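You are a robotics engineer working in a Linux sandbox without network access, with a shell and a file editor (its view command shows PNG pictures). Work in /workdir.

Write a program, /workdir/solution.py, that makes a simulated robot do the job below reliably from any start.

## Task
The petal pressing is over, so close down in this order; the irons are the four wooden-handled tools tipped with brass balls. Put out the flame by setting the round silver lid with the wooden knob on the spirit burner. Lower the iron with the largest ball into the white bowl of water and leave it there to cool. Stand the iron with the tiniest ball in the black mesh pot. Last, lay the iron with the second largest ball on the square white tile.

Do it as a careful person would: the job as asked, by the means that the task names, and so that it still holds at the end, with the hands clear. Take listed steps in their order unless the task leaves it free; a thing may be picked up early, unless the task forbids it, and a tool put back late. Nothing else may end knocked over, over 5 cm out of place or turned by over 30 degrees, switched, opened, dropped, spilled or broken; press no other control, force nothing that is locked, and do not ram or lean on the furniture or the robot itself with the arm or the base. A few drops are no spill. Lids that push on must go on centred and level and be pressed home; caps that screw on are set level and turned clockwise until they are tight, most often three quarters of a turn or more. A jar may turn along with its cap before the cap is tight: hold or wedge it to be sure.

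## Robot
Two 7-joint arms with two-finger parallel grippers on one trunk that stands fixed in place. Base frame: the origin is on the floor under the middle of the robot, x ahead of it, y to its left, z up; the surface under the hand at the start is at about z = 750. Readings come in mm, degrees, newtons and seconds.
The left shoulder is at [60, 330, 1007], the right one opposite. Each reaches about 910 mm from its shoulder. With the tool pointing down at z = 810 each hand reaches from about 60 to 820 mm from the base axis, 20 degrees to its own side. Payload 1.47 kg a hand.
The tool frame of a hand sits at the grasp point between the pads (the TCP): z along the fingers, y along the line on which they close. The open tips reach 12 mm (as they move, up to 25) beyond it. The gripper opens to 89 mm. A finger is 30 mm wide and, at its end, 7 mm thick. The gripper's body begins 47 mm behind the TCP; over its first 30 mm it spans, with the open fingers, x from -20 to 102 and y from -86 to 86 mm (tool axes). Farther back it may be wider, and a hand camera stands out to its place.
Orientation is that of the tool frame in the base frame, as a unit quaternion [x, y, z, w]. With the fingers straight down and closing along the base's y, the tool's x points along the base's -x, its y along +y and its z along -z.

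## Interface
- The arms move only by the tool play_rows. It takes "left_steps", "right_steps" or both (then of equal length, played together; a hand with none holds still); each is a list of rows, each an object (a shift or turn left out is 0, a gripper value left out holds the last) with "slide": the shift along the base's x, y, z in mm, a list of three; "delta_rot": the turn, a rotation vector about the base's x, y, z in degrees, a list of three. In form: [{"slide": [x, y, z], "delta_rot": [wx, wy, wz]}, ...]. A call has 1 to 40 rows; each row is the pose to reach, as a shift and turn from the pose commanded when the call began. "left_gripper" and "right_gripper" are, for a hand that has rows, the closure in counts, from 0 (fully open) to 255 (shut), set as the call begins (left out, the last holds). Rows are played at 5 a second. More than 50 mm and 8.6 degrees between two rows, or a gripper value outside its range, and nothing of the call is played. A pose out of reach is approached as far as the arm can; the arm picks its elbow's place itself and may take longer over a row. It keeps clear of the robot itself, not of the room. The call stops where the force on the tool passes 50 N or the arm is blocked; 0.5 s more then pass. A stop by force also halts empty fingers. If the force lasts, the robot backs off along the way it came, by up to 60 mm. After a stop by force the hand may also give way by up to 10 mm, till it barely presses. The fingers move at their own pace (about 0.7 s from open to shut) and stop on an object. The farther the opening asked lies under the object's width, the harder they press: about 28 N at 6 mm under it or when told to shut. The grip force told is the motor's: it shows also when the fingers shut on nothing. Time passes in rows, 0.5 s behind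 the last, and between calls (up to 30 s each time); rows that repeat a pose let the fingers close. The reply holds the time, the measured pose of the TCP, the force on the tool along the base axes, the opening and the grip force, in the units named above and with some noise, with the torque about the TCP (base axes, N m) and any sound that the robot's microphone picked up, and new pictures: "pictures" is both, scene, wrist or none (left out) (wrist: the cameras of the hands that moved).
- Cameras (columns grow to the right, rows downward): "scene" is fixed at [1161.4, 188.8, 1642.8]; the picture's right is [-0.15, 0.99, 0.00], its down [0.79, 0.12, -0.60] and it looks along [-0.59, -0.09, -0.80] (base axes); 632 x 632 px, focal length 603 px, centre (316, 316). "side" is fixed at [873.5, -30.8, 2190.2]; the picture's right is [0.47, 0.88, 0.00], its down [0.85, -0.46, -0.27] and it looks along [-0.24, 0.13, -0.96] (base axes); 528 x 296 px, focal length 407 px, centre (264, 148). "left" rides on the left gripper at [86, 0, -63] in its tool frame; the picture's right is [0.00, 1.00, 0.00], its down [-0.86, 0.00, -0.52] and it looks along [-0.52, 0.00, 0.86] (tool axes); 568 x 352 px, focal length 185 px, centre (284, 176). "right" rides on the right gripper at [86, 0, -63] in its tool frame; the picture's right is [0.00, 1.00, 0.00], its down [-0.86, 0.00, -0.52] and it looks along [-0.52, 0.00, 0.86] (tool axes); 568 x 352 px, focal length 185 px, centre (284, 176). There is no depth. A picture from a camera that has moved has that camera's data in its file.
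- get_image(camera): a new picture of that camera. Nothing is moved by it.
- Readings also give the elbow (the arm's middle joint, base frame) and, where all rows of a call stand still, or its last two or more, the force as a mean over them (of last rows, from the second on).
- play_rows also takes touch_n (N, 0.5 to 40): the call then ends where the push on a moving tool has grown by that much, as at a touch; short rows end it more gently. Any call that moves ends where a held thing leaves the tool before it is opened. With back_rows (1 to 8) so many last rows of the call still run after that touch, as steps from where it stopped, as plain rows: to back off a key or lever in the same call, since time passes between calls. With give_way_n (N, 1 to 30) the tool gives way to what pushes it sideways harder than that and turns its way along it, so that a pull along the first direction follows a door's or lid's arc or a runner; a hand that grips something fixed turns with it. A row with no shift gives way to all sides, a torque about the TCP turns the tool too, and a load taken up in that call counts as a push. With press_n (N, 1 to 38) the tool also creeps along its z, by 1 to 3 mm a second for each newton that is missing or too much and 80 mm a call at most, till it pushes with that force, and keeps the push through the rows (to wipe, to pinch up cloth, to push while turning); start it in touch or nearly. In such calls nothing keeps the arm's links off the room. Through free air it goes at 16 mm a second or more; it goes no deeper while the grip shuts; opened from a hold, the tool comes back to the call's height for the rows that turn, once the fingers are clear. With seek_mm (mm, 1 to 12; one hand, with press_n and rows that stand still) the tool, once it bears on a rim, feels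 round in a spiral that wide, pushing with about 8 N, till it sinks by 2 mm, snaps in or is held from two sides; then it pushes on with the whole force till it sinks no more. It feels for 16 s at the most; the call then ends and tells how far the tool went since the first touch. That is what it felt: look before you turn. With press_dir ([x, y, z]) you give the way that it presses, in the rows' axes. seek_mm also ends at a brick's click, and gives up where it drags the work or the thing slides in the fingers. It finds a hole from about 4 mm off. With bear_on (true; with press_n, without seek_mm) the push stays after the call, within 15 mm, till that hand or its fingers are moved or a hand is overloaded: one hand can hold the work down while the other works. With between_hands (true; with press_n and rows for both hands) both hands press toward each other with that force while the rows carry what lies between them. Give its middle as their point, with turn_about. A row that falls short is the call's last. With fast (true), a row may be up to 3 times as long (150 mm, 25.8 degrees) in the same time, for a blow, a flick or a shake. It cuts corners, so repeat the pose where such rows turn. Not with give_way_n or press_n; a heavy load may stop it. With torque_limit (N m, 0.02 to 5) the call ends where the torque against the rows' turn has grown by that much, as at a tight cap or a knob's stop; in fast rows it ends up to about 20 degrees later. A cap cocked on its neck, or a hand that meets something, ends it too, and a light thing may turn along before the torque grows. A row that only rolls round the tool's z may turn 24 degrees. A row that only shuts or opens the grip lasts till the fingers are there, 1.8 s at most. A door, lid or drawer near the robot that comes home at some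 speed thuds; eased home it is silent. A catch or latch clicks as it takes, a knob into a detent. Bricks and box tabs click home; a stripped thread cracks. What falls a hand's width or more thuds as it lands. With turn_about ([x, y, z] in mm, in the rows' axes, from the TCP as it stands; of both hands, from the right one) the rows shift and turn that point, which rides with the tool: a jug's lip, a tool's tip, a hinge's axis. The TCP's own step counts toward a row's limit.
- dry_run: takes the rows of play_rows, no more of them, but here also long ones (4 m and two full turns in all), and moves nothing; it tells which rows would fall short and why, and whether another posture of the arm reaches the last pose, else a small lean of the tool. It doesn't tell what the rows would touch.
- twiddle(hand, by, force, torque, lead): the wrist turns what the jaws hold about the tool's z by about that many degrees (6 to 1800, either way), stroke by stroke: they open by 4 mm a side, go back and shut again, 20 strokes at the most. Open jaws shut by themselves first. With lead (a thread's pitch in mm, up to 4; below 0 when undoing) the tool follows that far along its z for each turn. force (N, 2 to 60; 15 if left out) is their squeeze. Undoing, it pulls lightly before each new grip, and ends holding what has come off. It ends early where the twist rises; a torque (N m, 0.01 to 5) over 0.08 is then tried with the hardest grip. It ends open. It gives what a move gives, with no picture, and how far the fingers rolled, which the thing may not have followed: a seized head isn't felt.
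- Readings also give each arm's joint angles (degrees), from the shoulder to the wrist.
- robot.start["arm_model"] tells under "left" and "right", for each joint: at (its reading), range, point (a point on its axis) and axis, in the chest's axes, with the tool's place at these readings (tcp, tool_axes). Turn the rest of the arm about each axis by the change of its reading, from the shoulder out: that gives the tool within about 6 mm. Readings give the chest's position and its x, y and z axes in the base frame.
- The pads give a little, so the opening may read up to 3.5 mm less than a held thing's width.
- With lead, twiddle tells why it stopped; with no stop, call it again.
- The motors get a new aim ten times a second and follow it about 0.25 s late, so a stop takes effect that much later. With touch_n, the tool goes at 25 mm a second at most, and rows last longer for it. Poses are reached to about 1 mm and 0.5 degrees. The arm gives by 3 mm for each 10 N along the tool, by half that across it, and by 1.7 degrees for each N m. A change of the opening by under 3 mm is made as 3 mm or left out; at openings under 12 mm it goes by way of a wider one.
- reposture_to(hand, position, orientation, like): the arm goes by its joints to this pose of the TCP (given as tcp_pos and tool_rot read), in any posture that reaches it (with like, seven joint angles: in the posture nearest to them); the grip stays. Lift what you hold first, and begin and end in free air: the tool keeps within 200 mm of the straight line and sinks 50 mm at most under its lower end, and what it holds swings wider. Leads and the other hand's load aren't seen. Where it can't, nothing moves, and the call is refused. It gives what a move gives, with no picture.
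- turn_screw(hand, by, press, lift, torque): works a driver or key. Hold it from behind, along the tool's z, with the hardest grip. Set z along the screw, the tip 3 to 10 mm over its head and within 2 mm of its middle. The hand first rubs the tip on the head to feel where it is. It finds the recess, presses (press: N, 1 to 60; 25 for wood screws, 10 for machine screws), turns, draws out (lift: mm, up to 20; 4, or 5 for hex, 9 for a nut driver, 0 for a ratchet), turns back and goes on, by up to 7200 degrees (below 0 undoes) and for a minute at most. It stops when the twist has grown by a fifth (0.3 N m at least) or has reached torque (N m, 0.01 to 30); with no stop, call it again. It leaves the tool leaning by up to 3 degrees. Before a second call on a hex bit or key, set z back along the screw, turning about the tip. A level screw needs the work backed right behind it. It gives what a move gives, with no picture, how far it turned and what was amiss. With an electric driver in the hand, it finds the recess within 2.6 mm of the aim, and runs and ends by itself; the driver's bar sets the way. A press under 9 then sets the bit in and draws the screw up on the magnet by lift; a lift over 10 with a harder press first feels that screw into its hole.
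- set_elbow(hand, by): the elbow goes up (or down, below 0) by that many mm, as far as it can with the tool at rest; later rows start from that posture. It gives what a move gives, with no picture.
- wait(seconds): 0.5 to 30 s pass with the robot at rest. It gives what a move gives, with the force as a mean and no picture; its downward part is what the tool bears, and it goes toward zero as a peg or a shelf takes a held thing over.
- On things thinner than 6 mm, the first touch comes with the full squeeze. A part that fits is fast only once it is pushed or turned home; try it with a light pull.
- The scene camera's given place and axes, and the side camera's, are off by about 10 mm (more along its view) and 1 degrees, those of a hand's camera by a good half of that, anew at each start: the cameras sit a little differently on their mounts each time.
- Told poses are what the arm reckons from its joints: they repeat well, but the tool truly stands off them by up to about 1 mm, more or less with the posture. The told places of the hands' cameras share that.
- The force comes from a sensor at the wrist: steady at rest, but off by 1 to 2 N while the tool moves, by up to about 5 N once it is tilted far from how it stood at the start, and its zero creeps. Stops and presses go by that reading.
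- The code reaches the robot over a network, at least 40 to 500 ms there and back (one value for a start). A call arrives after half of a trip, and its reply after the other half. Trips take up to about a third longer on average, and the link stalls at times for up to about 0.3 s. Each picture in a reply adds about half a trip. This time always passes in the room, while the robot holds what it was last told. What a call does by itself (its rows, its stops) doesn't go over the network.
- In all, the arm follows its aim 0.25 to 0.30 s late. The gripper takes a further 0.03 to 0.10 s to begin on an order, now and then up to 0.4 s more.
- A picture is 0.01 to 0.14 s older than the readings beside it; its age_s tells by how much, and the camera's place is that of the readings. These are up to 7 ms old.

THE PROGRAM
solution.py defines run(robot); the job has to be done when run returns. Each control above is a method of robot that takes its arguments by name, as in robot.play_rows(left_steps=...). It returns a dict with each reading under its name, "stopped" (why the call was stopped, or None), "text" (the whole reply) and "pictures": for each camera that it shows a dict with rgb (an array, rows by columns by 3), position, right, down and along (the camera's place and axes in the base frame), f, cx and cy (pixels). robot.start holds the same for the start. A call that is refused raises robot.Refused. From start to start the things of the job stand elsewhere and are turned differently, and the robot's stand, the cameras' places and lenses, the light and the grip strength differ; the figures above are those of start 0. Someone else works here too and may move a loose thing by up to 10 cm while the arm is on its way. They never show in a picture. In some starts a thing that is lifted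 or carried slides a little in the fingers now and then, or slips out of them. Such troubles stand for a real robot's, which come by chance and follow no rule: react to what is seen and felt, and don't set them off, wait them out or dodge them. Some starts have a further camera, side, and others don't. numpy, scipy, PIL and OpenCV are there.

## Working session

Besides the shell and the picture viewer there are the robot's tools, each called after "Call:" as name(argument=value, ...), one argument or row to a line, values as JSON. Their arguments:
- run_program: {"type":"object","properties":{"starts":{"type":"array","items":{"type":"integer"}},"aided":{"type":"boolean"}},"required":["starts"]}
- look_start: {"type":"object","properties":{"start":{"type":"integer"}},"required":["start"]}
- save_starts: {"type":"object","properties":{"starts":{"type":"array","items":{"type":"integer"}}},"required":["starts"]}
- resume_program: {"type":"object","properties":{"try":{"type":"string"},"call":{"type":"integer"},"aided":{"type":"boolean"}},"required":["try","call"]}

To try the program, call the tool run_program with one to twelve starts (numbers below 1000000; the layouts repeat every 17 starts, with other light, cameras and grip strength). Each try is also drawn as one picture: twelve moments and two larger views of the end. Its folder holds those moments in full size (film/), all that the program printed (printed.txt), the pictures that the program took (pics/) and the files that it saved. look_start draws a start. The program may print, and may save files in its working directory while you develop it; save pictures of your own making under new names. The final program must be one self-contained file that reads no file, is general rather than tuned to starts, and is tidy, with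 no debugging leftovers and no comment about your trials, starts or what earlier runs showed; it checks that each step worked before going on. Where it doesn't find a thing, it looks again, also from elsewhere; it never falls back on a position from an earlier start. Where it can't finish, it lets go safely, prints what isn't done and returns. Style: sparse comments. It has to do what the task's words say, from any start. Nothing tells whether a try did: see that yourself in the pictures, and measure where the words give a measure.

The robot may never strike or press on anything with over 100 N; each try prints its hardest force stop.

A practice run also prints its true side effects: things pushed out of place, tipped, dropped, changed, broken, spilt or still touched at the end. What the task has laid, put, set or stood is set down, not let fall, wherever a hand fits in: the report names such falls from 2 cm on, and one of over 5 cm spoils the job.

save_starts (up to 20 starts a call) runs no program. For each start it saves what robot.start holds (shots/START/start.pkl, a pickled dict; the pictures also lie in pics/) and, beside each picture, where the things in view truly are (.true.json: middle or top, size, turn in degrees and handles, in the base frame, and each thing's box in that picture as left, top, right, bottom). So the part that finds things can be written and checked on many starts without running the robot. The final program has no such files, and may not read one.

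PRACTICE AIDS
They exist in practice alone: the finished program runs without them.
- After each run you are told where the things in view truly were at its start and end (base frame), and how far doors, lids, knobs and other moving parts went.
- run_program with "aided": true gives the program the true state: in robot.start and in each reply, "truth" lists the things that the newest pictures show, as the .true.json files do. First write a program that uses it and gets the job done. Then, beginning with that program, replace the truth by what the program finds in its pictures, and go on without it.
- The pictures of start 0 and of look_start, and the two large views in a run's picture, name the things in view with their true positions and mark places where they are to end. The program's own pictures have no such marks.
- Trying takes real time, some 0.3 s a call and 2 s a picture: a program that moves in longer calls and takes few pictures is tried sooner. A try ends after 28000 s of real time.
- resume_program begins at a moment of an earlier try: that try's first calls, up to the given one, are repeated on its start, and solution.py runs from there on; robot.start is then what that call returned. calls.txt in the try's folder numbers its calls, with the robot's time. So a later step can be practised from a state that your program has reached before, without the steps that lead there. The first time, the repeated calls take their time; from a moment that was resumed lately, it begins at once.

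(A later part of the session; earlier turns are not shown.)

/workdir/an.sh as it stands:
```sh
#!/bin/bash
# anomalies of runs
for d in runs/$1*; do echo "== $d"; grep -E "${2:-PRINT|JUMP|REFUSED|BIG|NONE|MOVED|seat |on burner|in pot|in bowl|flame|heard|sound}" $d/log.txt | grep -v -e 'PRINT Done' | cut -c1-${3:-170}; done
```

Call:
run_program(
  starts=[36,37,38,39,40,41,42,43,44,45,46,47],
  aided=true,
)

```text
start 36: the program ran to its end; ended at 232 s after 198 calls; force stops 0; side effects: none; picture: runs/013_start36/film.png
truly, at the start (base frame, mm): snuffer lid middle [355.0, 32.0, 769.0], turned 93.0 degrees; spirit burner middle [424.0, -186.0, 776.0], turned 113.0 degrees; large ball iron middle [303.0, -92.0, 770.0], turned 131.0 degrees; water bowl middle [508.0, -5.0, 778.0], turned 93.0 degrees; tiny ball iron middle [270.0, 210.0, 763.0], turned 92.0 degrees; pen pot middle [717.0, 169.0, 799.0], turned 20.0 degrees; medium ball iron middle [323.0, 204.0, 764.0], turned 94.0 degrees; ceramic tile top [472.0, 193.0, 758.0], turned 93.0 degrees; silk petal middle [504.0, -229.0, 757.0], its own corners [[525.0, -242.0, 758.0], [527.0, -216.0, 757.0], [486.0, -212.0, 757.0], [489.0, -258.0, 760.0]], 100% lying open; dial middle [357.0, 363.0, 798.0], turned to 0.0 degrees (shut 0.0, open 355.0); silk petal middle [507.0, -261.0, 756.0], its own corners [[527.0, -275.0, 756.0], [527.0, -242.0, 756.0], [495.0, -243.0, 757.0], [482.0, -278.0, 757.0]], 100% lying open; glass board middle [403.0, -311.0, 753.0], turned 93.0 degrees; small ball iron middle [565.0, -183.0, 763.0], turned 98.0 degrees; ceramic tile middle [472.0, 193.0, 754.0], turned 93.0 degrees; silk petal middle [533.0, -270.0, 759.0], its own corners [[550.0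, -288.0, 757.0], [553.0, -251.0, 757.0], [509.0, -260.0, 761.0], [519.0, -288.0, 757.0]], 100% lying open; kitchen timer middle [357.0, 363.0, 767.0], turned 93.0 degrees
truly, at the end (base frame, mm): snuffer lid middle [424.0, -186.0, 801.0], turned 98.0 degrees; spirit burner middle [424.0, -185.0, 776.0], turned 113.0 degrees; large ball iron middle [444.0, -41.0, 822.0], turned -150.0 degrees; water bowl middle [507.0, -5.0, 778.0], turned 93.0 degrees; tiny ball iron middle [722.0, 191.0, 843.0], turned 79.0 degrees; pen pot middle [717.0, 169.0, 799.0], turned 20.0 degrees; medium ball iron middle [473.0, 193.0, 772.0], turned 138.0 degrees; ceramic tile top [472.0, 193.0, 758.0], turned 93.0 degrees; silk petal middle [366.0, -408.0, 798.0], its own corners [[389.0, -426.0, 797.0], [386.0, -384.0, 799.0], [351.0, -373.0, 801.0], [349.0, -438.0, 797.0]], 100% lying open; dial middle [357.0, 363.0, 798.0], turned to 0.0 degrees (shut 0.0, open 355.0); pressing cushion middle [350.0, -382.0, 775.0]; kitchen timer middle [357.0, 363.0, 767.0], turned 93.0 degrees; sponge middle [459.0, 358.0, 766.0]; cupped petal middle [392.0, -598.0, 762.0], its own corners [[418.0, -613.0, 765.0], [409.0, -566.0, 764.0], [369.0, -587.0, 762.0], [369.0, -609.0, 772.0]], 96% lying open; cupped petal middle [414.0, -601.0, 757.0], its own corners [[430.0, -619.0, 762.0], [425.0, -567.0, 766.0], [394.0, -587.0, 756.0], [393.0, -624.0, 759.0]], 100% lying open; silk petal middle [471.0, -359.0, 757.0], its own corners [[490.0, -378.0, 758.0], [483.0, -336.0, 758.0], [452.0, -338.0, 758.0], [452.0, -388.0, 756.0]], 100% lying open
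truly, parts that move: dial turns from 0 (shut) to 355 (open) degrees: 0 at the start, 0 to 0 on the way, 0 at the end; lighter trigger slides from 0 (shut) to 8 (open) mm: -0 at the start, -0 to -0 on the way, -0 at the end
second largest iron onto the tile: the medium iron slipped out of the fingers
Done.

start 37: the program ran to its end; ended at 266 s after 199 calls; force stops 0; side effects: none; picture: runs/013_start37/film.png
truly, at the start (base frame, mm): snuffer lid middle [345.0, 41.0, 769.0], turned 90.0 degrees; spirit burner middle [401.0, -180.0, 776.0], turned 110.0 degrees; large ball iron middle [286.0, -79.0, 770.0], turned 127.0 degrees; water bowl middle [495.0, -5.0, 778.0], turned 90.0 degrees; tiny ball iron middle [269.0, 223.0, 763.0], turned 89.0 degrees; pen pot middle [737.0, 119.0, 799.0], turned 30.0 degrees; medium ball iron middle [322.0, 214.0, 764.0], turned 91.0 degrees; ceramic tile top [471.0, 195.0, 758.0], turned 90.0 degrees; ceramic tile middle [471.0, 195.0, 754.0], turned 90.0 degrees; dial middle [365.0, 371.0, 798.0], turned to 0.0 degrees (shut 0.0, open 355.0); sponge middle [467.0, 360.0, 766.0]; kitchen timer middle [365.0, 371.0, 767.0], turned 90.0 degrees; lighter trigger middle [601.0, 157.0, 760.0], slid to -0.0 (shut 0.0, open 8.0); long lighter middle [610.0, 142.0, 760.0], turned 90.0 degrees; silk petal middle [478.0, -228.0, 757.0], its own corners [[498.0, -242.0, 758.0], [502.0, -217.0, 757.0], [461.0, -209.0, 757.0], [462.0, -256.0, 760.0]], 100% lying open; silk petal middle [480.0, -260.0, 756.0], its own corners [[498.0, -275.0, 756.0], [500.0, -242.0, 756.0], [468.0, -242.0, 757.0], [454.0, -275.0, 757.0]], 100% lying open
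truly, at the end (base frame, mm): snuffer lid middle [401.0, -180.0, 801.0], turned 94.0 degrees; spirit burner middle [402.0, -180.0, 776.0], turned 110.0 degrees; large ball iron middle [431.0, -40.0, 822.0], turned -151.0 degrees; water bowl middle [494.0, -5.0, 778.0], turned 90.0 degrees; tiny ball iron middle [758.0, 128.0, 843.0], turned 23.0 degrees; pen pot middle [738.0, 119.0, 799.0], turned 30.0 degrees; medium ball iron middle [472.0, 194.0, 772.0], turned 135.0 degrees; ceramic tile top [471.0, 195.0, 758.0], turned 90.0 degrees; silk petal middle [331.0, -399.0, 798.0], its own corners [[353.0, -419.0, 797.0], [353.0, -376.0, 799.0], [317.0, -363.0, 801.0], [312.0, -428.0, 797.0]], 100% lying open; dial middle [365.0, 371.0, 798.0], turned to 0.0 degrees (shut 0.0, open 355.0); pressing cushion middle [316.0, -371.0, 775.0]; kitchen timer middle [365.0, 371.0, 767.0], turned 90.0 degrees; cupped petal middle [346.0, -590.0, 762.0], its own corners [[372.0, -606.0, 765.0], [365.0, -559.0, 764.0], [323.0, -578.0, 762.0], [323.0, -599.0, 772.0]], 96% lying open; sponge middle [467.0, 360.0, 766.0]; silk petal middle [438.0, -356.0, 757.0], its own corners [[456.0, -376.0, 758.0], [451.0, -334.0, 758.0], [420.0, -333.0, 758.0], [418.0, -384.0, 756.0]], 100% lying open; cupped petal middle [368.0, -595.0, 757.0], its own corners [[383.0, -613.0, 762.0], [380.0, -561.0, 766.0], [348.0, -579.0, 756.0], [345.0, -616.0, 759.0]], 100% lying open
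truly, parts that move: dial turns from 0 (shut) to 355 (open) degrees: 0 at the start, 0 to 0 on the way, 0 at the end; lighter trigger slides from 0 (shut) to 8 (open) mm: -0 at the start, -0 to -0 on the way, -0 at the end
tiniest iron into the pot: the tiny iron slipped out of the fingers
Done.

start 38: the program ran to its end; ended at 235 s after 183 calls; force stops 0; side effects: none; picture: runs/013_start38/film.png
truly, at the start (base frame, mm): snuffer lid middle [371.0, 4.0, 769.0], turned 96.0 degrees; spirit burner middle [451.0, -210.0, 776.0], turned 116.0 degrees; large ball iron middle [326.0, -123.0, 770.0], turned 134.0 degrees; water bowl middle [491.0, -13.0, 778.0], turned 93.0 degrees; tiny ball iron middle [276.0, 177.0, 763.0], turned 95.0 degrees; pen pot middle [800.0, 191.0, 799.0], turned 76.0 degrees; medium ball iron middle [330.0, 173.0, 764.0], turned 97.0 degrees; ceramic tile top [480.0, 171.0, 758.0], turned 96.0 degrees; ceramic tile middle [480.0, 171.0, 754.0], turned 96.0 degrees; dial middle [355.0, 334.0, 798.0], turned to 0.0 degrees (shut 0.0, open 355.0); sponge middle [458.0, 334.0, 766.0]; lighter trigger middle [613.0, 146.0, 760.0], slid to -0.0 (shut 0.0, open 8.0); long lighter middle [624.0, 133.0, 760.0], turned 96.0 degrees; kitchen timer middle [355.0, 334.0, 767.0], turned 96.0 degrees; silk petal middle [533.0, -250.0, 757.0], its own corners [[555.0, -261.0, 758.0], [556.0, -236.0, 757.0], [514.0, -233.0, 757.0], [520.0, -279.0, 760.0]], 100% lying open; glass board middle [437.0, -337.0, 753.0], turned 96.0 degrees
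truly, at the end (base frame, mm): snuffer lid middle [452.0, -211.0, 801.0], turned 96.0 degrees; spirit burner middle [451.0, -210.0, 776.0], turned 116.0 degrees; large ball iron middle [440.0, -66.0, 821.0], turned -134.0 degrees; water bowl middle [491.0, -13.0, 778.0], turned 93.0 degrees; tiny ball iron middle [806.0, 206.0, 835.0], turned 85.0 degrees; pen pot middle [800.0, 191.0, 799.0], turned 76.0 degrees; medium ball iron middle [481.0, 170.0, 772.0], turned 141.0 degrees; ceramic tile top [480.0, 171.0, 758.0], turned 96.0 degrees; silk petal middle [405.0, -435.0, 798.0], its own corners [[429.0, -453.0, 797.0], [424.0, -410.0, 799.0], [388.0, -401.0, 801.0], [390.0, -466.0, 797.0]], 100% lying open; pressing cushion middle [388.0, -410.0, 775.0]; dial middle [355.0, 334.0, 798.0], turned to 0.0 degrees (shut 0.0, open 355.0); kitchen timer middle [355.0, 334.0, 767.0], turned 96.0 degrees; sponge middle [458.0, 334.0, 766.0]; glass board middle [437.0, -337.0, 753.0], turned 96.0 degrees; silk petal middle [508.0, -381.0, 757.0], its own corners [[527.0, -399.0, 758.0], [518.0, -358.0, 758.0], [487.0, -360.0, 758.0], [490.0, -411.0, 756.0]], 100% lying open; cupped petal middle [441.0, -623.0, 762.0], its own corners [[468.0, -637.0, 765.0], [457.0, -591.0, 764.0], [417.0, -614.0, 762.0], [419.0, -635.0, 772.0]], 96% lying open
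truly, parts that move: dial turns from 0 (shut) to 355 (open) degrees: 0 at the start, 0 to 0 on the way, 0 at the end; lighter trigger slides from 0 (shut) to 8 (open) mm: -0 at the start, -0 to -0 on the way, -0 at the end
Done.

start 39: the program ran to its end; ended at 236 s after 186 calls; force stops 0; side effects: none; picture: runs/013_start39/film.png
truly, at the start (base frame, mm): snuffer lid middle [389.0, 48.0, 769.0], turned 87.0 degrees; spirit burner middle [437.0, -175.0, 776.0], turned 107.0 degrees; large ball iron middle [326.0, -70.0, 770.0], turned 125.0 degrees; water bowl middle [537.0, -4.0, 778.0], turned 87.0 degrees; tiny ball iron middle [321.0, 233.0, 763.0], turned 87.0 degrees; pen pot middle [782.0, -135.0, 799.0], turned 67.0 degrees; medium ball iron middle [374.0, 222.0, 764.0], turned 88.0 degrees; ceramic tile top [521.0, 197.0, 758.0], turned 87.0 degrees; silk petal middle [512.0, -226.0, 757.0], its own corners [[532.0, -241.0, 758.0], [536.0, -215.0, 757.0], [496.0, -207.0, 757.0], [495.0, -254.0, 760.0]], 100% lying open; glass board middle [404.0, -298.0, 753.0], turned 87.0 degrees; silk petal middle [513.0, -258.0, 756.0], its own corners [[530.0, -274.0, 756.0], [534.0, -241.0, 756.0], [502.0, -239.0, 757.0], [486.0, -272.0, 757.0]], 100% lying open; silk petal middle [358.0, -391.0, 798.0], its own corners [[379.0, -412.0, 797.0], [381.0, -369.0, 799.0], [346.0, -354.0, 801.0], [338.0, -419.0, 797.0]], 100% lying open; pressing cushion middle [344.0, -363.0, 775.0]; small ball iron middle [578.0, -185.0, 763.0], turned 93.0 degrees; silk petal middle [538.0, -269.0, 759.0], its own corners [[553.0, -289.0, 757.0], [559.0, -252.0, 757.0], [514.0, -257.0, 761.0], [522.0, -286.0, 757.0]], 100% lying open; dial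 middle [422.0, 377.0, 798.0], turned to 0.0 degrees (shut 0.0, open 355.0)
truly, at the end (base frame, mm): snuffer lid middle [437.0, -175.0, 801.0], turned 88.0 degrees; spirit burner middle [437.0, -175.0, 776.0], turned 107.0 degrees; large ball iron middle [466.0, -21.0, 821.0], turned -166.0 degrees; water bowl middle [537.0, -4.0, 778.0], turned 87.0 degrees; tiny ball iron middle [776.0, -113.0, 843.0], turned 105.0 degrees; pen pot middle [782.0, -135.0, 799.0], turned 67.0 degrees; medium ball iron middle [520.0, 196.0, 772.0], turned 43.0 degrees; ceramic tile top [521.0, 197.0, 758.0], turned 87.0 degrees; silk petal middle [358.0, -391.0, 798.0], its own corners [[379.0, -412.0, 797.0], [381.0, -369.0, 799.0], [346.0, -354.0, 801.0], [338.0, -419.0, 797.0]], 100% lying open; dial middle [422.0, 377.0, 798.0], turned to 0.0 degrees (shut 0.0, open 355.0); pressing cushion middle [344.0, -363.0, 775.0]; kitchen timer middle [422.0, 377.0, 767.0], turned 87.0 degrees; cupped petal middle [366.0, -582.0, 762.0], its own corners [[391.0, -600.0, 765.0], [386.0, -553.0, 764.0], [344.0, -570.0, 762.0], [342.0, -591.0, 772.0]], 96% lying open; cupped petal middle [388.0, -588.0, 757.0], its own corners [[402.0, -607.0, 762.0], [401.0, -555.0, 766.0], [369.0, -572.0, 756.0], [364.0, -608.0, 759.0]], 100% lying open; cupped petal middle [383.0, -596.0, 757.0], its own corners [[397.0, -617.0, 766.0], [408.0, -564.0, 768.0], [367.0, -578.0, 754.0], [363.0, -611.0, 761.0]], 100% lying open; cupped petal middle [381.0, -603.0, 759.0], its own corners [[387.0, -631.0, 771.0], [399.0, -574.0, 760.0], [364.0, -587.0, 754.0], [368.0, -622.0, 765.0]], 100% lying open
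truly, parts that move: dial turns from 0 (shut) to 355 (open) degrees: 0 at the start, 0 to 0 on the way, 0 at the end; lighter trigger slides from 0 (shut) to 8 (open) mm: -0 at the start, -0 to -0 on the way, -0 at the end
Done.

start 40: the program ran to its end; ended at 275 s after 197 calls; force stops 0; side effects: none; picture: runs/013_start40/film.png
truly, at the start (base frame, mm): snuffer lid middle [354.0, -49.0, 769.0], turned 87.0 degrees; spirit burner middle [399.0, -273.0, 776.0], turned 107.0 degrees; large ball iron middle [289.0, -166.0, 770.0], turned 124.0 degrees; water bowl middle [501.0, -102.0, 778.0], turned 87.0 degrees; tiny ball iron middle [288.0, 137.0, 763.0], turned 86.0 degrees; pen pot middle [865.0, -182.0, 799.0], turned 113.0 degrees; medium ball iron middle [340.0, 125.0, 764.0], turned 88.0 degrees; ceramic tile top [488.0, 99.0, 758.0], turned 87.0 degrees; dial middle [390.0, 280.0, 798.0], turned to 0.0 degrees (shut 0.0, open 355.0); kitchen timer middle [390.0, 280.0, 767.0], turned 87.0 degrees; ceramic tile middle [488.0, 99.0, 754.0], turned 87.0 degrees; sponge middle [492.0, 264.0, 766.0]; silk petal middle [474.0, -324.0, 757.0], its own corners [[493.0, -339.0, 758.0], [498.0, -314.0, 757.0], [458.0, -305.0, 757.0], [456.0, -352.0, 760.0]], 100% lying open
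truly, at the end (base frame, mm): snuffer lid middle [399.0, -272.0, 801.0], turned 87.0 degrees; spirit burner middle [400.0, -273.0, 776.0], turned 107.0 degrees; large ball iron middle [430.0, -120.0, 821.0], turned -166.0 degrees; water bowl middle [501.0, -102.0, 778.0], turned 87.0 degrees; tiny ball iron middle [868.0, -167.0, 835.0], turned 74.0 degrees; pen pot middle [865.0, -182.0, 799.0], turned 113.0 degrees; medium ball iron middle [489.0, 98.0, 772.0], turned 132.0 degrees; ceramic tile top [488.0, 99.0, 758.0], turned 87.0 degrees; silk petal middle [318.0, -488.0, 798.0], its own corners [[339.0, -508.0, 797.0], [341.0, -465.0, 799.0], [306.0, -451.0, 801.0], [298.0, -516.0, 797.0]], 100% lying open; pressing cushion middle [305.0, -459.0, 775.0]; silk petal middle [428.0, -450.0, 757.0], its own corners [[444.0, -471.0, 758.0], [442.0, -429.0, 758.0], [411.0, -427.0, 758.0], [406.0, -477.0, 756.0]], 100% lying open; silk petal middle [452.0, -447.0, 757.0], its own corners [[467.0, -469.0, 757.0], [472.0, -431.0, 757.0], [428.0, -422.0, 756.0], [436.0, -463.0, 756.0]], 100% lying open; silk petal middle [456.0, -435.0, 758.0], its own corners [[471.0, -457.0, 758.0], [471.0, -414.0, 759.0], [425.0, -424.0, 757.0], [437.0, -456.0, 757.0]], 100% lying open; glass board middle [365.0, -395.0, 753.0], turned 87.0 degrees; dial middle [390.0, 280.0, 798.0], turned to 0.0 degrees (shut 0.0, open 355.0); silk petal middle [478.0, -442.0, 756.0], its own corners [[492.0, -466.0, 757.0], [497.0, -424.0, 757.0], [446.0, -425.0, 756.0], [460.0, -462.0, 756.0]], 100% lying open
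truly, parts that move: dial turns from 0 (shut) to 355 (open) degrees: 0 at the start, 0 to 0 on the way, 0 at the end; lighter trigger slides from 0 (shut) to 8 (open) mm: -0 at the start, -0 to -0 on the way, -0 at the end
Done.

start 41: the program ran to its end; ended at 222 s after 187 calls; force stops 0; side effects: none; picture: runs/013_start41/film.png
truly, at the start (base frame, mm): snuffer lid middle [405.0, 74.0, 769.0], turned 87.0 degrees; spirit burner middle [451.0, -149.0, 776.0], turned 107.0 degrees; large ball iron middle [340.0, -44.0, 770.0], turned 125.0 degrees; water bowl middle [552.0, 22.0, 778.0], turned 87.0 degrees; tiny ball iron middle [337.0, 260.0, 763.0], turned 86.0 degrees; pen pot middle [797.0, -181.0, 799.0], turned -78.0 degrees; medium ball iron middle [390.0, 248.0, 764.0], turned 88.0 degrees; ceramic tile top [537.0, 223.0, 758.0], turned 87.0 degrees; silk petal middle [526.0, -201.0, 757.0], its own corners [[546.0, -216.0, 758.0], [550.0, -190.0, 757.0], [510.0, -181.0, 757.0], [509.0, -228.0, 760.0]], 100% lying open; glass board middle [417.0, -272.0, 753.0], turned 87.0 degrees; silk petal middle [527.0, -232.0, 756.0], its own corners [[544.0, -249.0, 756.0], [548.0, -215.0, 756.0], [515.0, -214.0, 757.0], [500.0, -247.0, 757.0]], 100% lying open; silk petal middle [371.0, -365.0, 798.0], its own corners [[392.0, -386.0, 797.0], [394.0, -343.0, 799.0], [359.0, -328.0, 801.0], [351.0, -393.0, 797.0]], 100% lying open; pressing cushion middle [358.0, -337.0, 775.0]; small ball iron middle [592.0, -160.0, 763.0], turned 92.0 degrees; silk petal middle [551.0, -244.0, 759.0], its own corners [[567.0, -264.0, 757.0], [573.0, -227.0, 757.0], [528.0, -232.0, 761.0], [535.0, -261.0, 757.0]], 100% lying open; silk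 petal middle [553.0, -248.0, 756.0], its own corners [[569.0, -270.0, 756.0], [574.0, -227.0, 756.0], [533.0, -227.0, 757.0], [532.0, -265.0, 756.0]], 100% lying open
truly, at the end (base frame, mm): snuffer lid middle [448.0, -149.0, 801.0], turned 87.0 degrees; spirit burner middle [450.0, -149.0, 776.0], turned 107.0 degrees; large ball iron middle [480.0, 6.0, 821.0], turned -166.0 degrees; water bowl middle [552.0, 22.0, 778.0], turned 87.0 degrees; tiny ball iron middle [782.0, -164.0, 843.0], turned 131.0 degrees; pen pot middle [797.0, -181.0, 799.0], turned -78.0 degrees; medium ball iron middle [539.0, 221.0, 772.0], turned 132.0 degrees; ceramic tile top [537.0, 223.0, 758.0], turned 87.0 degrees; dial middle [439.0, 403.0, 798.0], turned to 0.0 degrees (shut 0.0, open 355.0); silk petal middle [371.0, -365.0, 798.0], its own corners [[392.0, -386.0, 797.0], [394.0, -343.0, 799.0], [359.0, -328.0, 801.0], [351.0, -393.0, 797.0]], 100% lying open; kitchen timer middle [439.0, 403.0, 767.0], turned 87.0 degrees; pressing cushion middle [358.0, -337.0, 775.0]; cupped petal middle [378.0, -556.0, 762.0], its own corners [[403.0, -574.0, 765.0], [398.0, -527.0, 764.0], [356.0, -544.0, 762.0], [354.0, -565.0, 772.0]], 96% lying open; cupped petal middle [400.0, -562.0, 757.0], its own corners [[414.0, -581.0, 762.0], [414.0, -529.0, 766.0], [381.0, -545.0, 756.0], [376.0, -582.0, 759.0]], 100% lying open; cupped petal middle [395.0, -570.0, 757.0], its own corners [[409.0, -591.0, 766.0], [421.0, -538.0, 768.0], [379.0, -552.0, 754.0], [375.0, -585.0, 761.0]], 100% lying open; cupped petal middle [393.0, -577.0, 759.0], its own corners [[399.0, -605.0, 771.0], [411.0, -548.0, 760.0], [376.0, -561.0, 754.0], [380.0, -595.0, 765.0]], 100% lying open
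truly, parts that move: dial turns from 0 (shut) to 355 (open) degrees: 0 at the start, 0 to 0 on the way, 0 at the end; lighter trigger slides from 0 (shut) to 8 (open) mm: -0 at the start, -0 to -0 on the way, -0 at the end
Done.

start 42: the program ran to its end; ended at 228 s after 181 calls; force stops 0; side effects: none; picture: runs/013_start42/film.png
truly, at the start (base frame, mm): snuffer lid middle [386.0, 14.0, 769.0], turned 87.0 degrees; spirit burner middle [431.0, -210.0, 776.0], turned 107.0 degrees; large ball iron middle [321.0, -104.0, 770.0], turned 125.0 degrees; water bowl middle [533.0, -39.0, 778.0], turned 87.0 degrees; tiny ball iron middle [319.0, 200.0, 763.0], turned 86.0 degrees; pen pot middle [898.0, 87.0, 799.0], turned 74.0 degrees; medium ball iron middle [372.0, 188.0, 764.0], turned 88.0 degrees; ceramic tile top [519.0, 162.0, 758.0], turned 87.0 degrees; dial middle [421.0, 343.0, 798.0], turned to 0.0 degrees (shut 0.0, open 355.0); ceramic tile middle [519.0, 162.0, 754.0], turned 87.0 degrees; kitchen timer middle [421.0, 343.0, 767.0], turned 87.0 degrees; sponge middle [523.0, 327.0, 766.0]; silk petal middle [506.0, -261.0, 757.0], its own corners [[525.0, -276.0, 758.0], [530.0, -251.0, 757.0], [490.0, -242.0, 757.0], [488.0, -289.0, 760.0]], 100% lying open
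truly, at the end (base frame, mm): snuffer lid middle [429.0, -210.0, 801.0], turned 87.0 degrees; spirit burner middle [431.0, -210.0, 776.0], turned 107.0 degrees; large ball iron middle [461.0, -56.0, 821.0], turned -166.0 degrees; water bowl middle [532.0, -39.0, 778.0], turned 87.0 degrees; tiny ball iron middle [907.0, 107.0, 842.0], turned 73.0 degrees; pen pot middle [898.0, 87.0, 799.0], turned 74.0 degrees; medium ball iron middle [520.0, 161.0, 772.0], turned 132.0 degrees; ceramic tile top [519.0, 162.0, 758.0], turned 87.0 degrees; silk petal middle [350.0, -425.0, 798.0], its own corners [[371.0, -446.0, 797.0], [373.0, -403.0, 799.0], [339.0, -388.0, 801.0], [330.0, -453.0, 797.0]], 100% lying open; dial middle [421.0, 343.0, 798.0], turned to 0.0 degrees (shut 0.0, open 355.0); pressing cushion middle [337.0, -397.0, 775.0]; kitchen timer middle [421.0, 343.0, 767.0], turned 87.0 degrees; silk petal middle [460.0, -387.0, 757.0], its own corners [[477.0, -407.0, 758.0], [474.0, -366.0, 758.0], [443.0, -364.0, 758.0], [438.0, -414.0, 756.0]], 100% lying open; silk petal middle [485.0, -384.0, 757.0], its own corners [[500.0, -406.0, 757.0], [504.0, -368.0, 757.0], [460.0, -359.0, 756.0], [468.0, -400.0, 756.0]], 100% lying open; cupped petal middle [357.0, -616.0, 762.0], its own corners [[381.0, -634.0, 765.0], [377.0, -587.0, 764.0], [334.0, -604.0, 762.0], [333.0, -625.0, 772.0]], 96% lying open; silk petal middle [488.0, -372.0, 758.0], its own corners [[503.0, -394.0, 758.0], [503.0, -351.0, 759.0], [458.0, -361.0, 757.0], [469.0, -393.0, 757.0]], 100% lying open
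truly, parts that move: dial turns from 0 (shut) to 355 (open) degrees: 0 at the start, 0 to 0 on the way, 0 at the end; lighter trigger slides from 0 (shut) to 8 (open) mm: -0 at the start, -0 to -0 on the way, -0 at the end
Done.

start 43: the program ran to its end; ended at 312 s after 245 calls; force stops 0; side effects: none; picture: runs/013_start43/film.png
truly, at the start (base frame, mm): snuffer lid middle [364.0, 9.0, 769.0], turned 87.0 degrees; spirit burner middle [411.0, -215.0, 776.0], turned 107.0 degrees; large ball iron middle [300.0, -109.0, 770.0], turned 125.0 degrees; water bowl middle [512.0, -44.0, 778.0], turned 87.0 degrees; tiny ball iron middle [297.0, 194.0, 763.0], turned 86.0 degrees; pen pot middle [775.0, 64.0, 799.0], turned -54.0 degrees; medium ball iron middle [349.0, 182.0, 764.0], turned 88.0 degrees; ceramic tile top [497.0, 157.0, 758.0], turned 87.0 degrees; dial middle [399.0, 337.0, 798.0], turned to 0.0 degrees (shut 0.0, open 355.0); ceramic tile middle [497.0, 157.0, 754.0], turned 87.0 degrees; kitchen timer middle [399.0, 337.0, 767.0], turned 87.0 degrees; sponge middle [500.0, 322.0, 766.0]; silk petal middle [486.0, -266.0, 757.0], its own corners [[505.0, -281.0, 758.0], [510.0, -256.0, 757.0], [470.0, -247.0, 757.0], [468.0, -294.0, 760.0]], 100% lying open
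truly, at the end (base frame, mm): snuffer lid middle [408.0, -217.0, 801.0], turned 88.0 degrees; spirit burner middle [410.0, -215.0, 776.0], turned 107.0 degrees; large ball iron middle [440.0, -62.0, 822.0], turned -167.0 degrees; water bowl middle [512.0, -44.0, 778.0], turned 87.0 degrees; tiny ball iron middle [789.0, 73.0, 834.0], turned 40.0 degrees; pen pot middle [776.0, 64.0, 799.0], turned -54.0 degrees; medium ball iron middle [495.0, 156.0, 772.0], turned 42.0 degrees; ceramic tile top [497.0, 157.0, 758.0], turned 87.0 degrees; silk petal middle [331.0, -430.0, 798.0], its own corners [[352.0, -451.0, 797.0], [354.0, -408.0, 799.0], [319.0, -394.0, 801.0], [311.0, -459.0, 797.0]], 100% lying open; dial middle [399.0, 337.0, 798.0], turned to 0.0 degrees (shut 0.0, open 355.0); pressing cushion middle [317.0, -402.0, 775.0]; silk petal middle [440.0, -392.0, 757.0], its own corners [[457.0, -413.0, 758.0], [454.0, -371.0, 758.0], [423.0, -369.0, 758.0], [419.0, -420.0, 756.0]], 100% lying open; kitchen timer middle [399.0, 337.0, 767.0], turned 87.0 degrees; silk petal middle [465.0, -389.0, 757.0], its own corners [[480.0, -411.0, 757.0], [484.0, -373.0, 757.0], [440.0, -364.0, 756.0], [448.0, -406.0, 756.0]], 100% lying open; silk petal middle [468.0, -377.0, 758.0], its own corners [[483.0, -399.0, 758.0], [484.0, -356.0, 759.0], [438.0, -366.0, 757.0], [449.0, -398.0, 757.0]], 100% lying open; glass board middle [377.0, -338.0, 753.0], turned 87.0 degrees
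truly, parts that move: dial turns from 0 (shut) to 355 (open) degrees: 0 at the start, 0 to 0 on the way, 0 at the end; lighter trigger slides from 0 (shut) to 8 (open) mm: -0 at the start, -0 to -0 on the way, -0 at the end
tiniest iron into the pot: the tiny iron slipped out of the fingers
Done.

start 44: the program ran to its end; ended at 249 s after 198 calls; force stops 0; side effects: none; picture: runs/013_start44/film.png
truly, at the start (base frame, mm): snuffer lid middle [409.0, -58.0, 769.0], turned 88.0 degrees; spirit burner middle [457.0, -281.0, 776.0], turned 108.0 degrees; large ball iron middle [345.0, -176.0, 770.0], turned 125.0 degrees; water bowl middle [557.0, -109.0, 778.0], turned 88.0 degrees; tiny ball iron middle [340.0, 127.0, 763.0], turned 87.0 degrees; pen pot middle [878.0, -39.0, 799.0], turned -166.0 degrees; medium ball iron middle [393.0, 116.0, 764.0], turned 88.0 degrees; ceramic tile top [540.0, 92.0, 758.0], turned 88.0 degrees; dial middle [441.0, 271.0, 798.0], turned to 0.0 degrees (shut 0.0, open 355.0); ceramic tile middle [540.0, 92.0, 754.0], turned 88.0 degrees; kitchen timer middle [441.0, 271.0, 767.0], turned 88.0 degrees; sponge middle [542.0, 257.0, 766.0]
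truly, at the end (base frame, mm): snuffer lid middle [455.0, -281.0, 801.0], turned 89.0 degrees; spirit burner middle [457.0, -280.0, 776.0], turned 107.0 degrees; large ball iron middle [486.0, -127.0, 821.0], turned -165.0 degrees; water bowl middle [557.0, -109.0, 778.0], turned 88.0 degrees; tiny ball iron middle [869.0, -19.0, 843.0], turned 111.0 degrees; pen pot middle [878.0, -39.0, 799.0], turned -166.0 degrees; medium ball iron middle [542.0, 91.0, 772.0], turned 133.0 degrees; ceramic tile top [540.0, 92.0, 758.0], turned 88.0 degrees; silk petal middle [379.0, -497.0, 798.0], its own corners [[400.0, -517.0, 797.0], [401.0, -474.0, 799.0], [366.0, -460.0, 801.0], [359.0, -525.0, 797.0]], 100% lying open; pressing cushion middle [365.0, -469.0, 775.0]; glass board middle [424.0, -404.0, 753.0], turned 88.0 degrees; silk petal middle [488.0, -458.0, 757.0], its own corners [[505.0, -478.0, 758.0], [501.0, -436.0, 758.0], [471.0, -435.0, 758.0], [466.0, -485.0, 756.0]], 100% lying open; dial middle [441.0, 271.0, 798.0], turned to 0.0 degrees (shut 0.0, open 355.0); silk petal middle [512.0, -455.0, 757.0], its own corners [[527.0, -477.0, 757.0], [531.0, -438.0, 757.0], [488.0, -430.0, 756.0], [496.0, -471.0, 756.0]], 100% lying open; silk petal middle [515.0, -442.0, 758.0], its own corners [[531.0, -464.0, 758.0], [531.0, -421.0, 759.0], [485.0, -432.0, 757.0], [497.0, -463.0, 757.0]], 100% lying open; silk petal middle [538.0, -449.0, 756.0], its own corners [[552.0, -473.0, 757.0], [557.0, -431.0, 757.0], [506.0, -433.0, 756.0], [520.0, -469.0, 756.0]], 100% lying open
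truly, parts that move: dial turns from 0 (shut) to 355 (open) degrees: 0 at the start, 0 to 0 on the way, 0 at the end; lighter trigger slides from 0 (shut) to 8 (open) mm: -0 at the start, -0 to -0 on the way, -0 at the end
largest iron into the bowl: the large iron slipped out of the fingers
Done.

start 45: the program ran to its end; ended at 220 s after 189 calls; force stops 0; side effects: none; picture: runs/013_start45/film.png
truly, at the start (base frame, mm): snuffer lid middle [336.0, 49.0, 769.0], turned 88.0 degrees; spirit burner middle [384.0, -174.0, 776.0], turned 108.0 degrees; large ball iron middle [272.0, -69.0, 770.0], turned 125.0 degrees; water bowl middle [469.0, -2.0, 778.0], turned 1.0 degrees; tiny ball iron middle [266.0, 234.0, 763.0], turned 87.0 degrees; pen pot middle [818.0, -170.0, 799.0], turned -166.0 degrees; medium ball iron middle [319.0, 223.0, 764.0], turned 89.0 degrees; ceramic tile top [467.0, 199.0, 758.0], turned 88.0 degrees; silk petal middle [460.0, -225.0, 757.0], its own corners [[479.0, -239.0, 758.0], [484.0, -214.0, 757.0], [443.0, -205.0, 757.0], [442.0, -252.0, 760.0]], 100% lying open; small ball iron middle [525.0, -184.0, 763.0], turned 93.0 degrees; silk petal middle [460.0, -256.0, 756.0], its own corners [[478.0, -273.0, 756.0], [481.0, -239.0, 756.0], [449.0, -238.0, 757.0], [434.0, -271.0, 757.0]], 100% lying open; silk petal middle [485.0, -267.0, 759.0], its own corners [[501.0, -288.0, 757.0], [507.0, -250.0, 757.0], [462.0, -256.0, 761.0], [469.0, -285.0, 757.0]], 100% lying open; silk petal middle [487.0, -272.0, 756.0], its own corners [[503.0, -293.0, 756.0], [508.0, -251.0, 756.0], [467.0, -251.0, 757.0], [466.0, -288.0, 756.0]], 100% lying open; glass board middle [352.0, -297.0, 753.0], turned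 88.0 degrees; silk petal middle [443.0, -335.0, 758.0], its own corners [[458.0, -357.0, 758.0], [458.0, -314.0, 759.0], [413.0, -325.0, 757.0], [425.0, -357.0, 757.0]], 100% lying open; silk petal middle [466.0, -342.0, 756.0], its own corners [[479.0, -366.0, 757.0], [484.0, -324.0, 757.0], [433.0, -326.0, 756.0], [447.0, -362.0, 756.0]], 100% lying open
truly, at the end (base frame, mm): snuffer lid middle [383.0, -174.0, 801.0], turned 89.0 degrees; spirit burner middle [384.0, -174.0, 776.0], turned 108.0 degrees; large ball iron middle [405.0, -40.0, 822.0], turned -150.0 degrees; water bowl middle [468.0, -3.0, 778.0], turned 1.0 degrees; tiny ball iron middle [804.0, -164.0, 835.0], turned 141.0 degrees; pen pot middle [818.0, -170.0, 799.0], turned -166.0 degrees; medium ball iron middle [468.0, 198.0, 772.0], turned 132.0 degrees; ceramic tile top [467.0, 199.0, 758.0], turned 88.0 degrees; dial middle [367.0, 378.0, 798.0], turned to 0.0 degrees (shut 0.0, open 355.0); silk petal middle [306.0, -390.0, 798.0], its own corners [[327.0, -411.0, 797.0], [329.0, -368.0, 799.0], [294.0, -354.0, 801.0], [286.0, -418.0, 797.0]], 100% lying open; kitchen timer middle [367.0, 378.0, 767.0], turned 88.0 degrees; pressing cushion middle [292.0, -362.0, 775.0]; sponge middle [469.0, 364.0, 766.0]; cupped petal middle [315.0, -581.0, 762.0], its own corners [[340.0, -599.0, 765.0], [335.0, -552.0, 764.0], [293.0, -569.0, 762.0], [291.0, -590.0, 772.0]], 96% lying open; silk petal middle [415.0, -351.0, 757.0], its own corners [[432.0, -371.0, 758.0], [429.0, -329.0, 758.0], [398.0, -328.0, 758.0], [394.0, -378.0, 756.0]], 100% lying open; cupped petal middle [336.0, -587.0, 757.0], its own corners [[351.0, -606.0, 762.0], [350.0, -554.0, 766.0], [318.0, -571.0, 756.0], [313.0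, -607.0, 759.0]], 100% lying open
truly, parts that move: dial turns from 0 (shut) to 355 (open) degrees: 0 at the start, 0 to 0 on the way, 0 at the end; lighter trigger slides from 0 (shut) to 8 (open) mm: -0 at the start, -0 to -0 on the way, -0 at the end
Done.

start 46: the program ran to its end; ended at 200 s after 191 calls; force stops 0; side effects: none; picture: runs/013_start46/film.png
truly, at the start (base frame, mm): snuffer lid middle [377.0, 25.0, 769.0], turned 85.0 degrees; spirit burner middle [415.0, -200.0, 776.0], turned 105.0 degrees; large ball iron middle [308.0, -90.0, 770.0], turned 123.0 degrees; water bowl middle [494.0, -10.0, 778.0], turned -85.0 degrees; tiny ball iron middle [316.0, 213.0, 763.0], turned 84.0 degrees; pen pot middle [754.0, -8.0, 799.0], turned 129.0 degrees; medium ball iron middle [369.0, 200.0, 764.0], turned 86.0 degrees; ceramic tile top [515.0, 169.0, 758.0], turned 85.0 degrees; dial middle [424.0, 352.0, 798.0], turned to 0.0 degrees (shut 0.0, open 355.0); ceramic tile middle [515.0, 169.0, 754.0], turned 85.0 degrees; kitchen timer middle [424.0, 352.0, 767.0], turned 85.0 degrees; sponge middle [524.0, 334.0, 766.0]; silk petal middle [488.0, -254.0, 757.0], its own corners [[507.0, -270.0, 758.0], [513.0, -244.0, 757.0], [473.0, -234.0, 757.0], [469.0, -281.0, 760.0]], 100% lying open; glass board middle [377.0, -321.0, 753.0], turned 85.0 degrees; silk petal middle [487.0, -285.0, 756.0], its own corners [[504.0, -303.0, 756.0], [509.0, -269.0, 756.0], [477.0, -267.0, 757.0], [460.0, -299.0, 757.0]], 100% lying open; small ball iron middle [555.0, -216.0, 763.0], turned 90.0 degrees
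truly, at the end (base frame, mm): snuffer lid middle [416.0, -199.0, 801.0], turned 80.0 degrees; spirit burner middle [416.0, -199.0, 776.0], turned 105.0 degrees; large ball iron middle [429.0, -46.0, 823.0], turned -151.0 degrees; water bowl middle [494.0, -10.0, 778.0], turned -85.0 degrees; tiny ball iron middle [773.0, 5.0, 843.0], turned 37.0 degrees; pen pot middle [755.0, -8.0, 799.0], turned 129.0 degrees; medium ball iron middle [516.0, 168.0, 772.0], turned 130.0 degrees; ceramic tile top [515.0, 169.0, 758.0], turned 85.0 degrees; silk petal middle [327.0, -412.0, 798.0], its own corners [[347.0, -434.0, 797.0], [350.0, -391.0, 799.0], [316.0, -375.0, 801.0], [306.0, -439.0, 797.0]], 100% lying open; dial middle [424.0, 352.0, 798.0], turned to 0.0 degrees (shut 0.0, open 355.0); pressing cushion middle [314.0, -384.0, 775.0]; kitchen timer middle [424.0, 352.0, 767.0], turned 85.0 degrees; silk petal middle [438.0, -378.0, 757.0], its own corners [[454.0, -399.0, 758.0], [452.0, -357.0, 758.0], [422.0, -354.0, 758.0], [415.0, -405.0, 756.0]], 100% lying open; silk petal middle [462.0, -376.0, 757.0], its own corners [[477.0, -399.0, 757.0], [482.0, -360.0, 757.0], [439.0, -350.0, 756.0], [445.0, -392.0, 756.0]], 100% lying open; cupped petal middle [327.0, -603.0, 762.0], its own corners [[351.0, -622.0, 765.0], [348.0, -575.0, 764.0], [305.0, -590.0, 762.0], [302.0, -611.0, 772.0]], 96% lying open; silk petal middle [466.0, -364.0, 758.0], its own corners [[480.0, -386.0, 758.0], [482.0, -343.0, 759.0], [436.0, -352.0, 757.0], [447.0, -384.0, 757.0]], 100% lying open
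truly, parts that move: dial turns from 0 (shut) to 355 (open) degrees: 0 at the start, 0 to 0 on the way, 0 at the end; lighter trigger slides from 0 (shut) to 8 (open) mm: -0 at the start, -0 to -0 on the way, -0 at the end
Done.

start 47: the program ran to its end; ended at 210 s after 182 calls; force stops 0; side effects: none; picture: runs/013_start47/film.png
truly, at the start (base frame, mm): snuffer lid middle [313.0, 79.0, 769.0], turned 90.0 degrees; spirit burner middle [369.0, -142.0, 776.0], turned 110.0 degrees; large ball iron middle [254.0, -41.0, 770.0], turned 127.0 degrees; water bowl middle [462.0, 34.0, 778.0], turned 90.0 degrees; tiny ball iron middle [237.0, 261.0, 763.0], turned 89.0 degrees; pen pot middle [758.0, -9.0, 799.0], turned 25.0 degrees; medium ball iron middle [290.0, 252.0, 764.0], turned 91.0 degrees; ceramic tile top [438.0, 234.0, 758.0], turned 90.0 degrees; dial middle [332.0, 409.0, 798.0], turned to 0.0 degrees (shut 0.0, open 355.0); ceramic tile middle [438.0, 234.0, 754.0], turned 90.0 degrees; sponge middle [434.0, 399.0, 766.0]; kitchen timer middle [332.0, 409.0, 767.0], turned 90.0 degrees; silk petal middle [447.0, -190.0, 757.0], its own corners [[467.0, -204.0, 758.0], [470.0, -178.0, 757.0], [430.0, -171.0, 757.0], [430.0, -218.0, 760.0]], 100% lying open; silk petal middle [449.0, -221.0, 756.0], its own corners [[467.0, -237.0, 756.0], [469.0, -203.0, 756.0], [437.0, -203.0, 757.0], [422.0, -237.0, 757.0]], 100% lying open; lighter trigger middle [568.0, 195.0, 760.0], slid to -0.0 (shut 0.0, open 8.0); small ball iron middle [511.0, -146.0, 763.0], turned 95.0 degrees
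truly, at the end (base frame, mm): snuffer lid middle [370.0, -142.0, 801.0], turned 92.0 degrees; spirit burner middle [369.0, -142.0, 776.0], turned 110.0 degrees; large ball iron middle [400.0, -5.0, 822.0], turned -149.0 degrees; water bowl middle [462.0, 34.0, 778.0], turned 90.0 degrees; tiny ball iron middle [773.0, -3.0, 834.0], turned 31.0 degrees; pen pot middle [758.0, -9.0, 799.0], turned 25.0 degrees; medium ball iron middle [439.0, 233.0, 772.0], turned 135.0 degrees; ceramic tile top [438.0, 234.0, 758.0], turned 90.0 degrees; dial middle [332.0, 409.0, 798.0], turned to 0.0 degrees (shut 0.0, open 355.0); silk petal middle [300.0, -361.0, 798.0], its own corners [[321.0, -381.0, 797.0], [321.0, -338.0, 799.0], [286.0, -325.0, 801.0], [281.0, -390.0, 797.0]], 100% lying open; kitchen timer middle [332.0, 409.0, 767.0], turned 90.0 degrees; sponge middle [434.0, 399.0, 766.0]; cupped petal middle [315.0, -551.0, 762.0], its own corners [[341.0, -568.0, 765.0], [334.0, -521.0, 764.0], [292.0, -540.0, 762.0], [292.0, -561.0, 772.0]], 96% lying open; cupped petal middle [337.0, -556.0, 757.0], its own corners [[352.0, -574.0, 762.0], [349.0, -523.0, 766.0], [317.0, -541.0, 756.0], [314.0, -578.0, 759.0]], 100% lying open; cupped petal middle [333.0, -565.0, 757.0], its own corners [[348.0, -585.0, 766.0], [357.0, -532.0, 768.0], [316.0, -548.0, 754.0], [313.0, -580.0, 761.0]], 100% lying open; silk tab middle [446.0, -535.0, 753.0], its own corners [[452.0, -541.0, 752.0], [456.0, -531.0, 753.0], [440.0, -528.0, 753.0], [437.0, -538.0, 752.0]], 100% lying open
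truly, parts that move: dial turns from 0 (shut) to 355 (open) degrees: 0 at the start, 0 to 0 on the way, 0 at the end; lighter trigger slides from 0 (shut) to 8 (open) mm: -0 at the start, -0 to -0 on the way, -0 at the end
Done.
```

```bash
cd /workdir && cat build.sh && wc -l src/*.py && ./an.sh 013 'at grasp True|NONE|BIG|JUMP [^l]|REFUSED' 160 | head -60
```

```text
#!/bin/bash
cd /workdir
if [ "$1" = final ]; then cat src/p*.py | grep -v 'DEBUG' > solution.py; else cat src/p*.py devwrap.py > solution.py; fi
python3 -m py_compile solution.py && wc -l solution.py
   65 src/p0_head.py
  194 src/p1_cam.py
  399 src/p2_things.py
  194 src/p3_arm.py
  690 src/p4_job.py
 1542 total
== runs/013_start36
== runs/013_start37
207.0 spot tile [64, 65, 66] NONE 
== runs/013_start38
86.1 spot medium iron [30, 31, 32] NONE 
86.1 spot tiny iron [30, 31, 32] NONE 
174.4 JUMP tiny ball iron [796. 210. 844.] [806. 206. 835.] 100.0 85.0 60
== runs/013_start39
209.6 held medium iron 71 slid 0.9 ERR [0.4 1.2 4.1] true [509. 186. 883.] 42.0 35 BIG
== runs/013_start40
191.4 held tiny iron 53 SLID 20.4 ERR [ 9.2  6.7 -3.4] true [ 881. -168.  963.] 38.0 75 BIG
220.8 spot small iron [66, 67, 68] NONE 
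220.8 spot bowl [66, 67, 68] NONE 
== runs/013_start41
66.5 held lid 22 SLID 5.4 ERR [2.1 0.8 4.9] true [417. -59. 856.] 87.0 5 BIG
132.6 JUMP tiny ball iron [337. 260. 763.] [347. 338. 763.] 86.0 86.0 85
== runs/013_start42
181.5 spot bowl [58, 59, 60] NONE 
== runs/013_start43
153.8 JUMP tiny ball iron [297. 194. 763.] [296. 162. 763.] 86.0 84.0 50
154.9 JUMP tiny ball iron [296. 162. 763.] [307. 128. 763.] 84.0 80.0 151
165.9 at grasp True 21.5 [309.2 121.3 762.7 261.7  -2.3   4.4] 0.92 6.131184746580043
177.5 at grasp True 10.8 [309.7 120.7 763.  262.3  -2.8   4.7] 0.9 0.7336305693594758
177.5 JUMP medium ball iron [360. 182. 764.] [382. 180. 765.] 86.0 85.0 113
239.6 spot bowl [76, 77, 78] NONE 
254.0 at grasp True 5.5 [382.9 184.3 764.3 265.3   0.5  13.7] 0.9302325581395349 1.693213854088614
264.9 at grasp True 5.6 [383.  184.3 764.1 265.4   0.6  13.7] 0.9534883720930233 2.0854053149965144
== runs/013_start44
199.6 spot medium iron [64, 65, 66] NONE 
== runs/013_start45
127.1 JUMP tiny ball iron [266. 234. 763.] [269. 277. 763.] 87.0 87.0 27
129.6 JUMP tiny ball iron [269. 277. 763.] [265. 335. 763.] 87.0 86.0 111
161.9 JUMP tiny ball iron [ 811. -153.  844.] [ 804. -164.  835.] 118.0 141.0 68
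== runs/013_start46
142.1 held tiny iron 57 slid 3.0 ERR [-0.9 -0.4 -4.4] true [769.   5. 961.] 40.0 79 BIG
== runs/013_start47
154.4 JUMP tiny ball iron [772.   4. 844.] [773.  -3. 834.] 40.0 31.0 60
161.5 spot medium iron [58, 59, 60] NONE 
161.5 spot tile [58, 59, 60] NONE 
```

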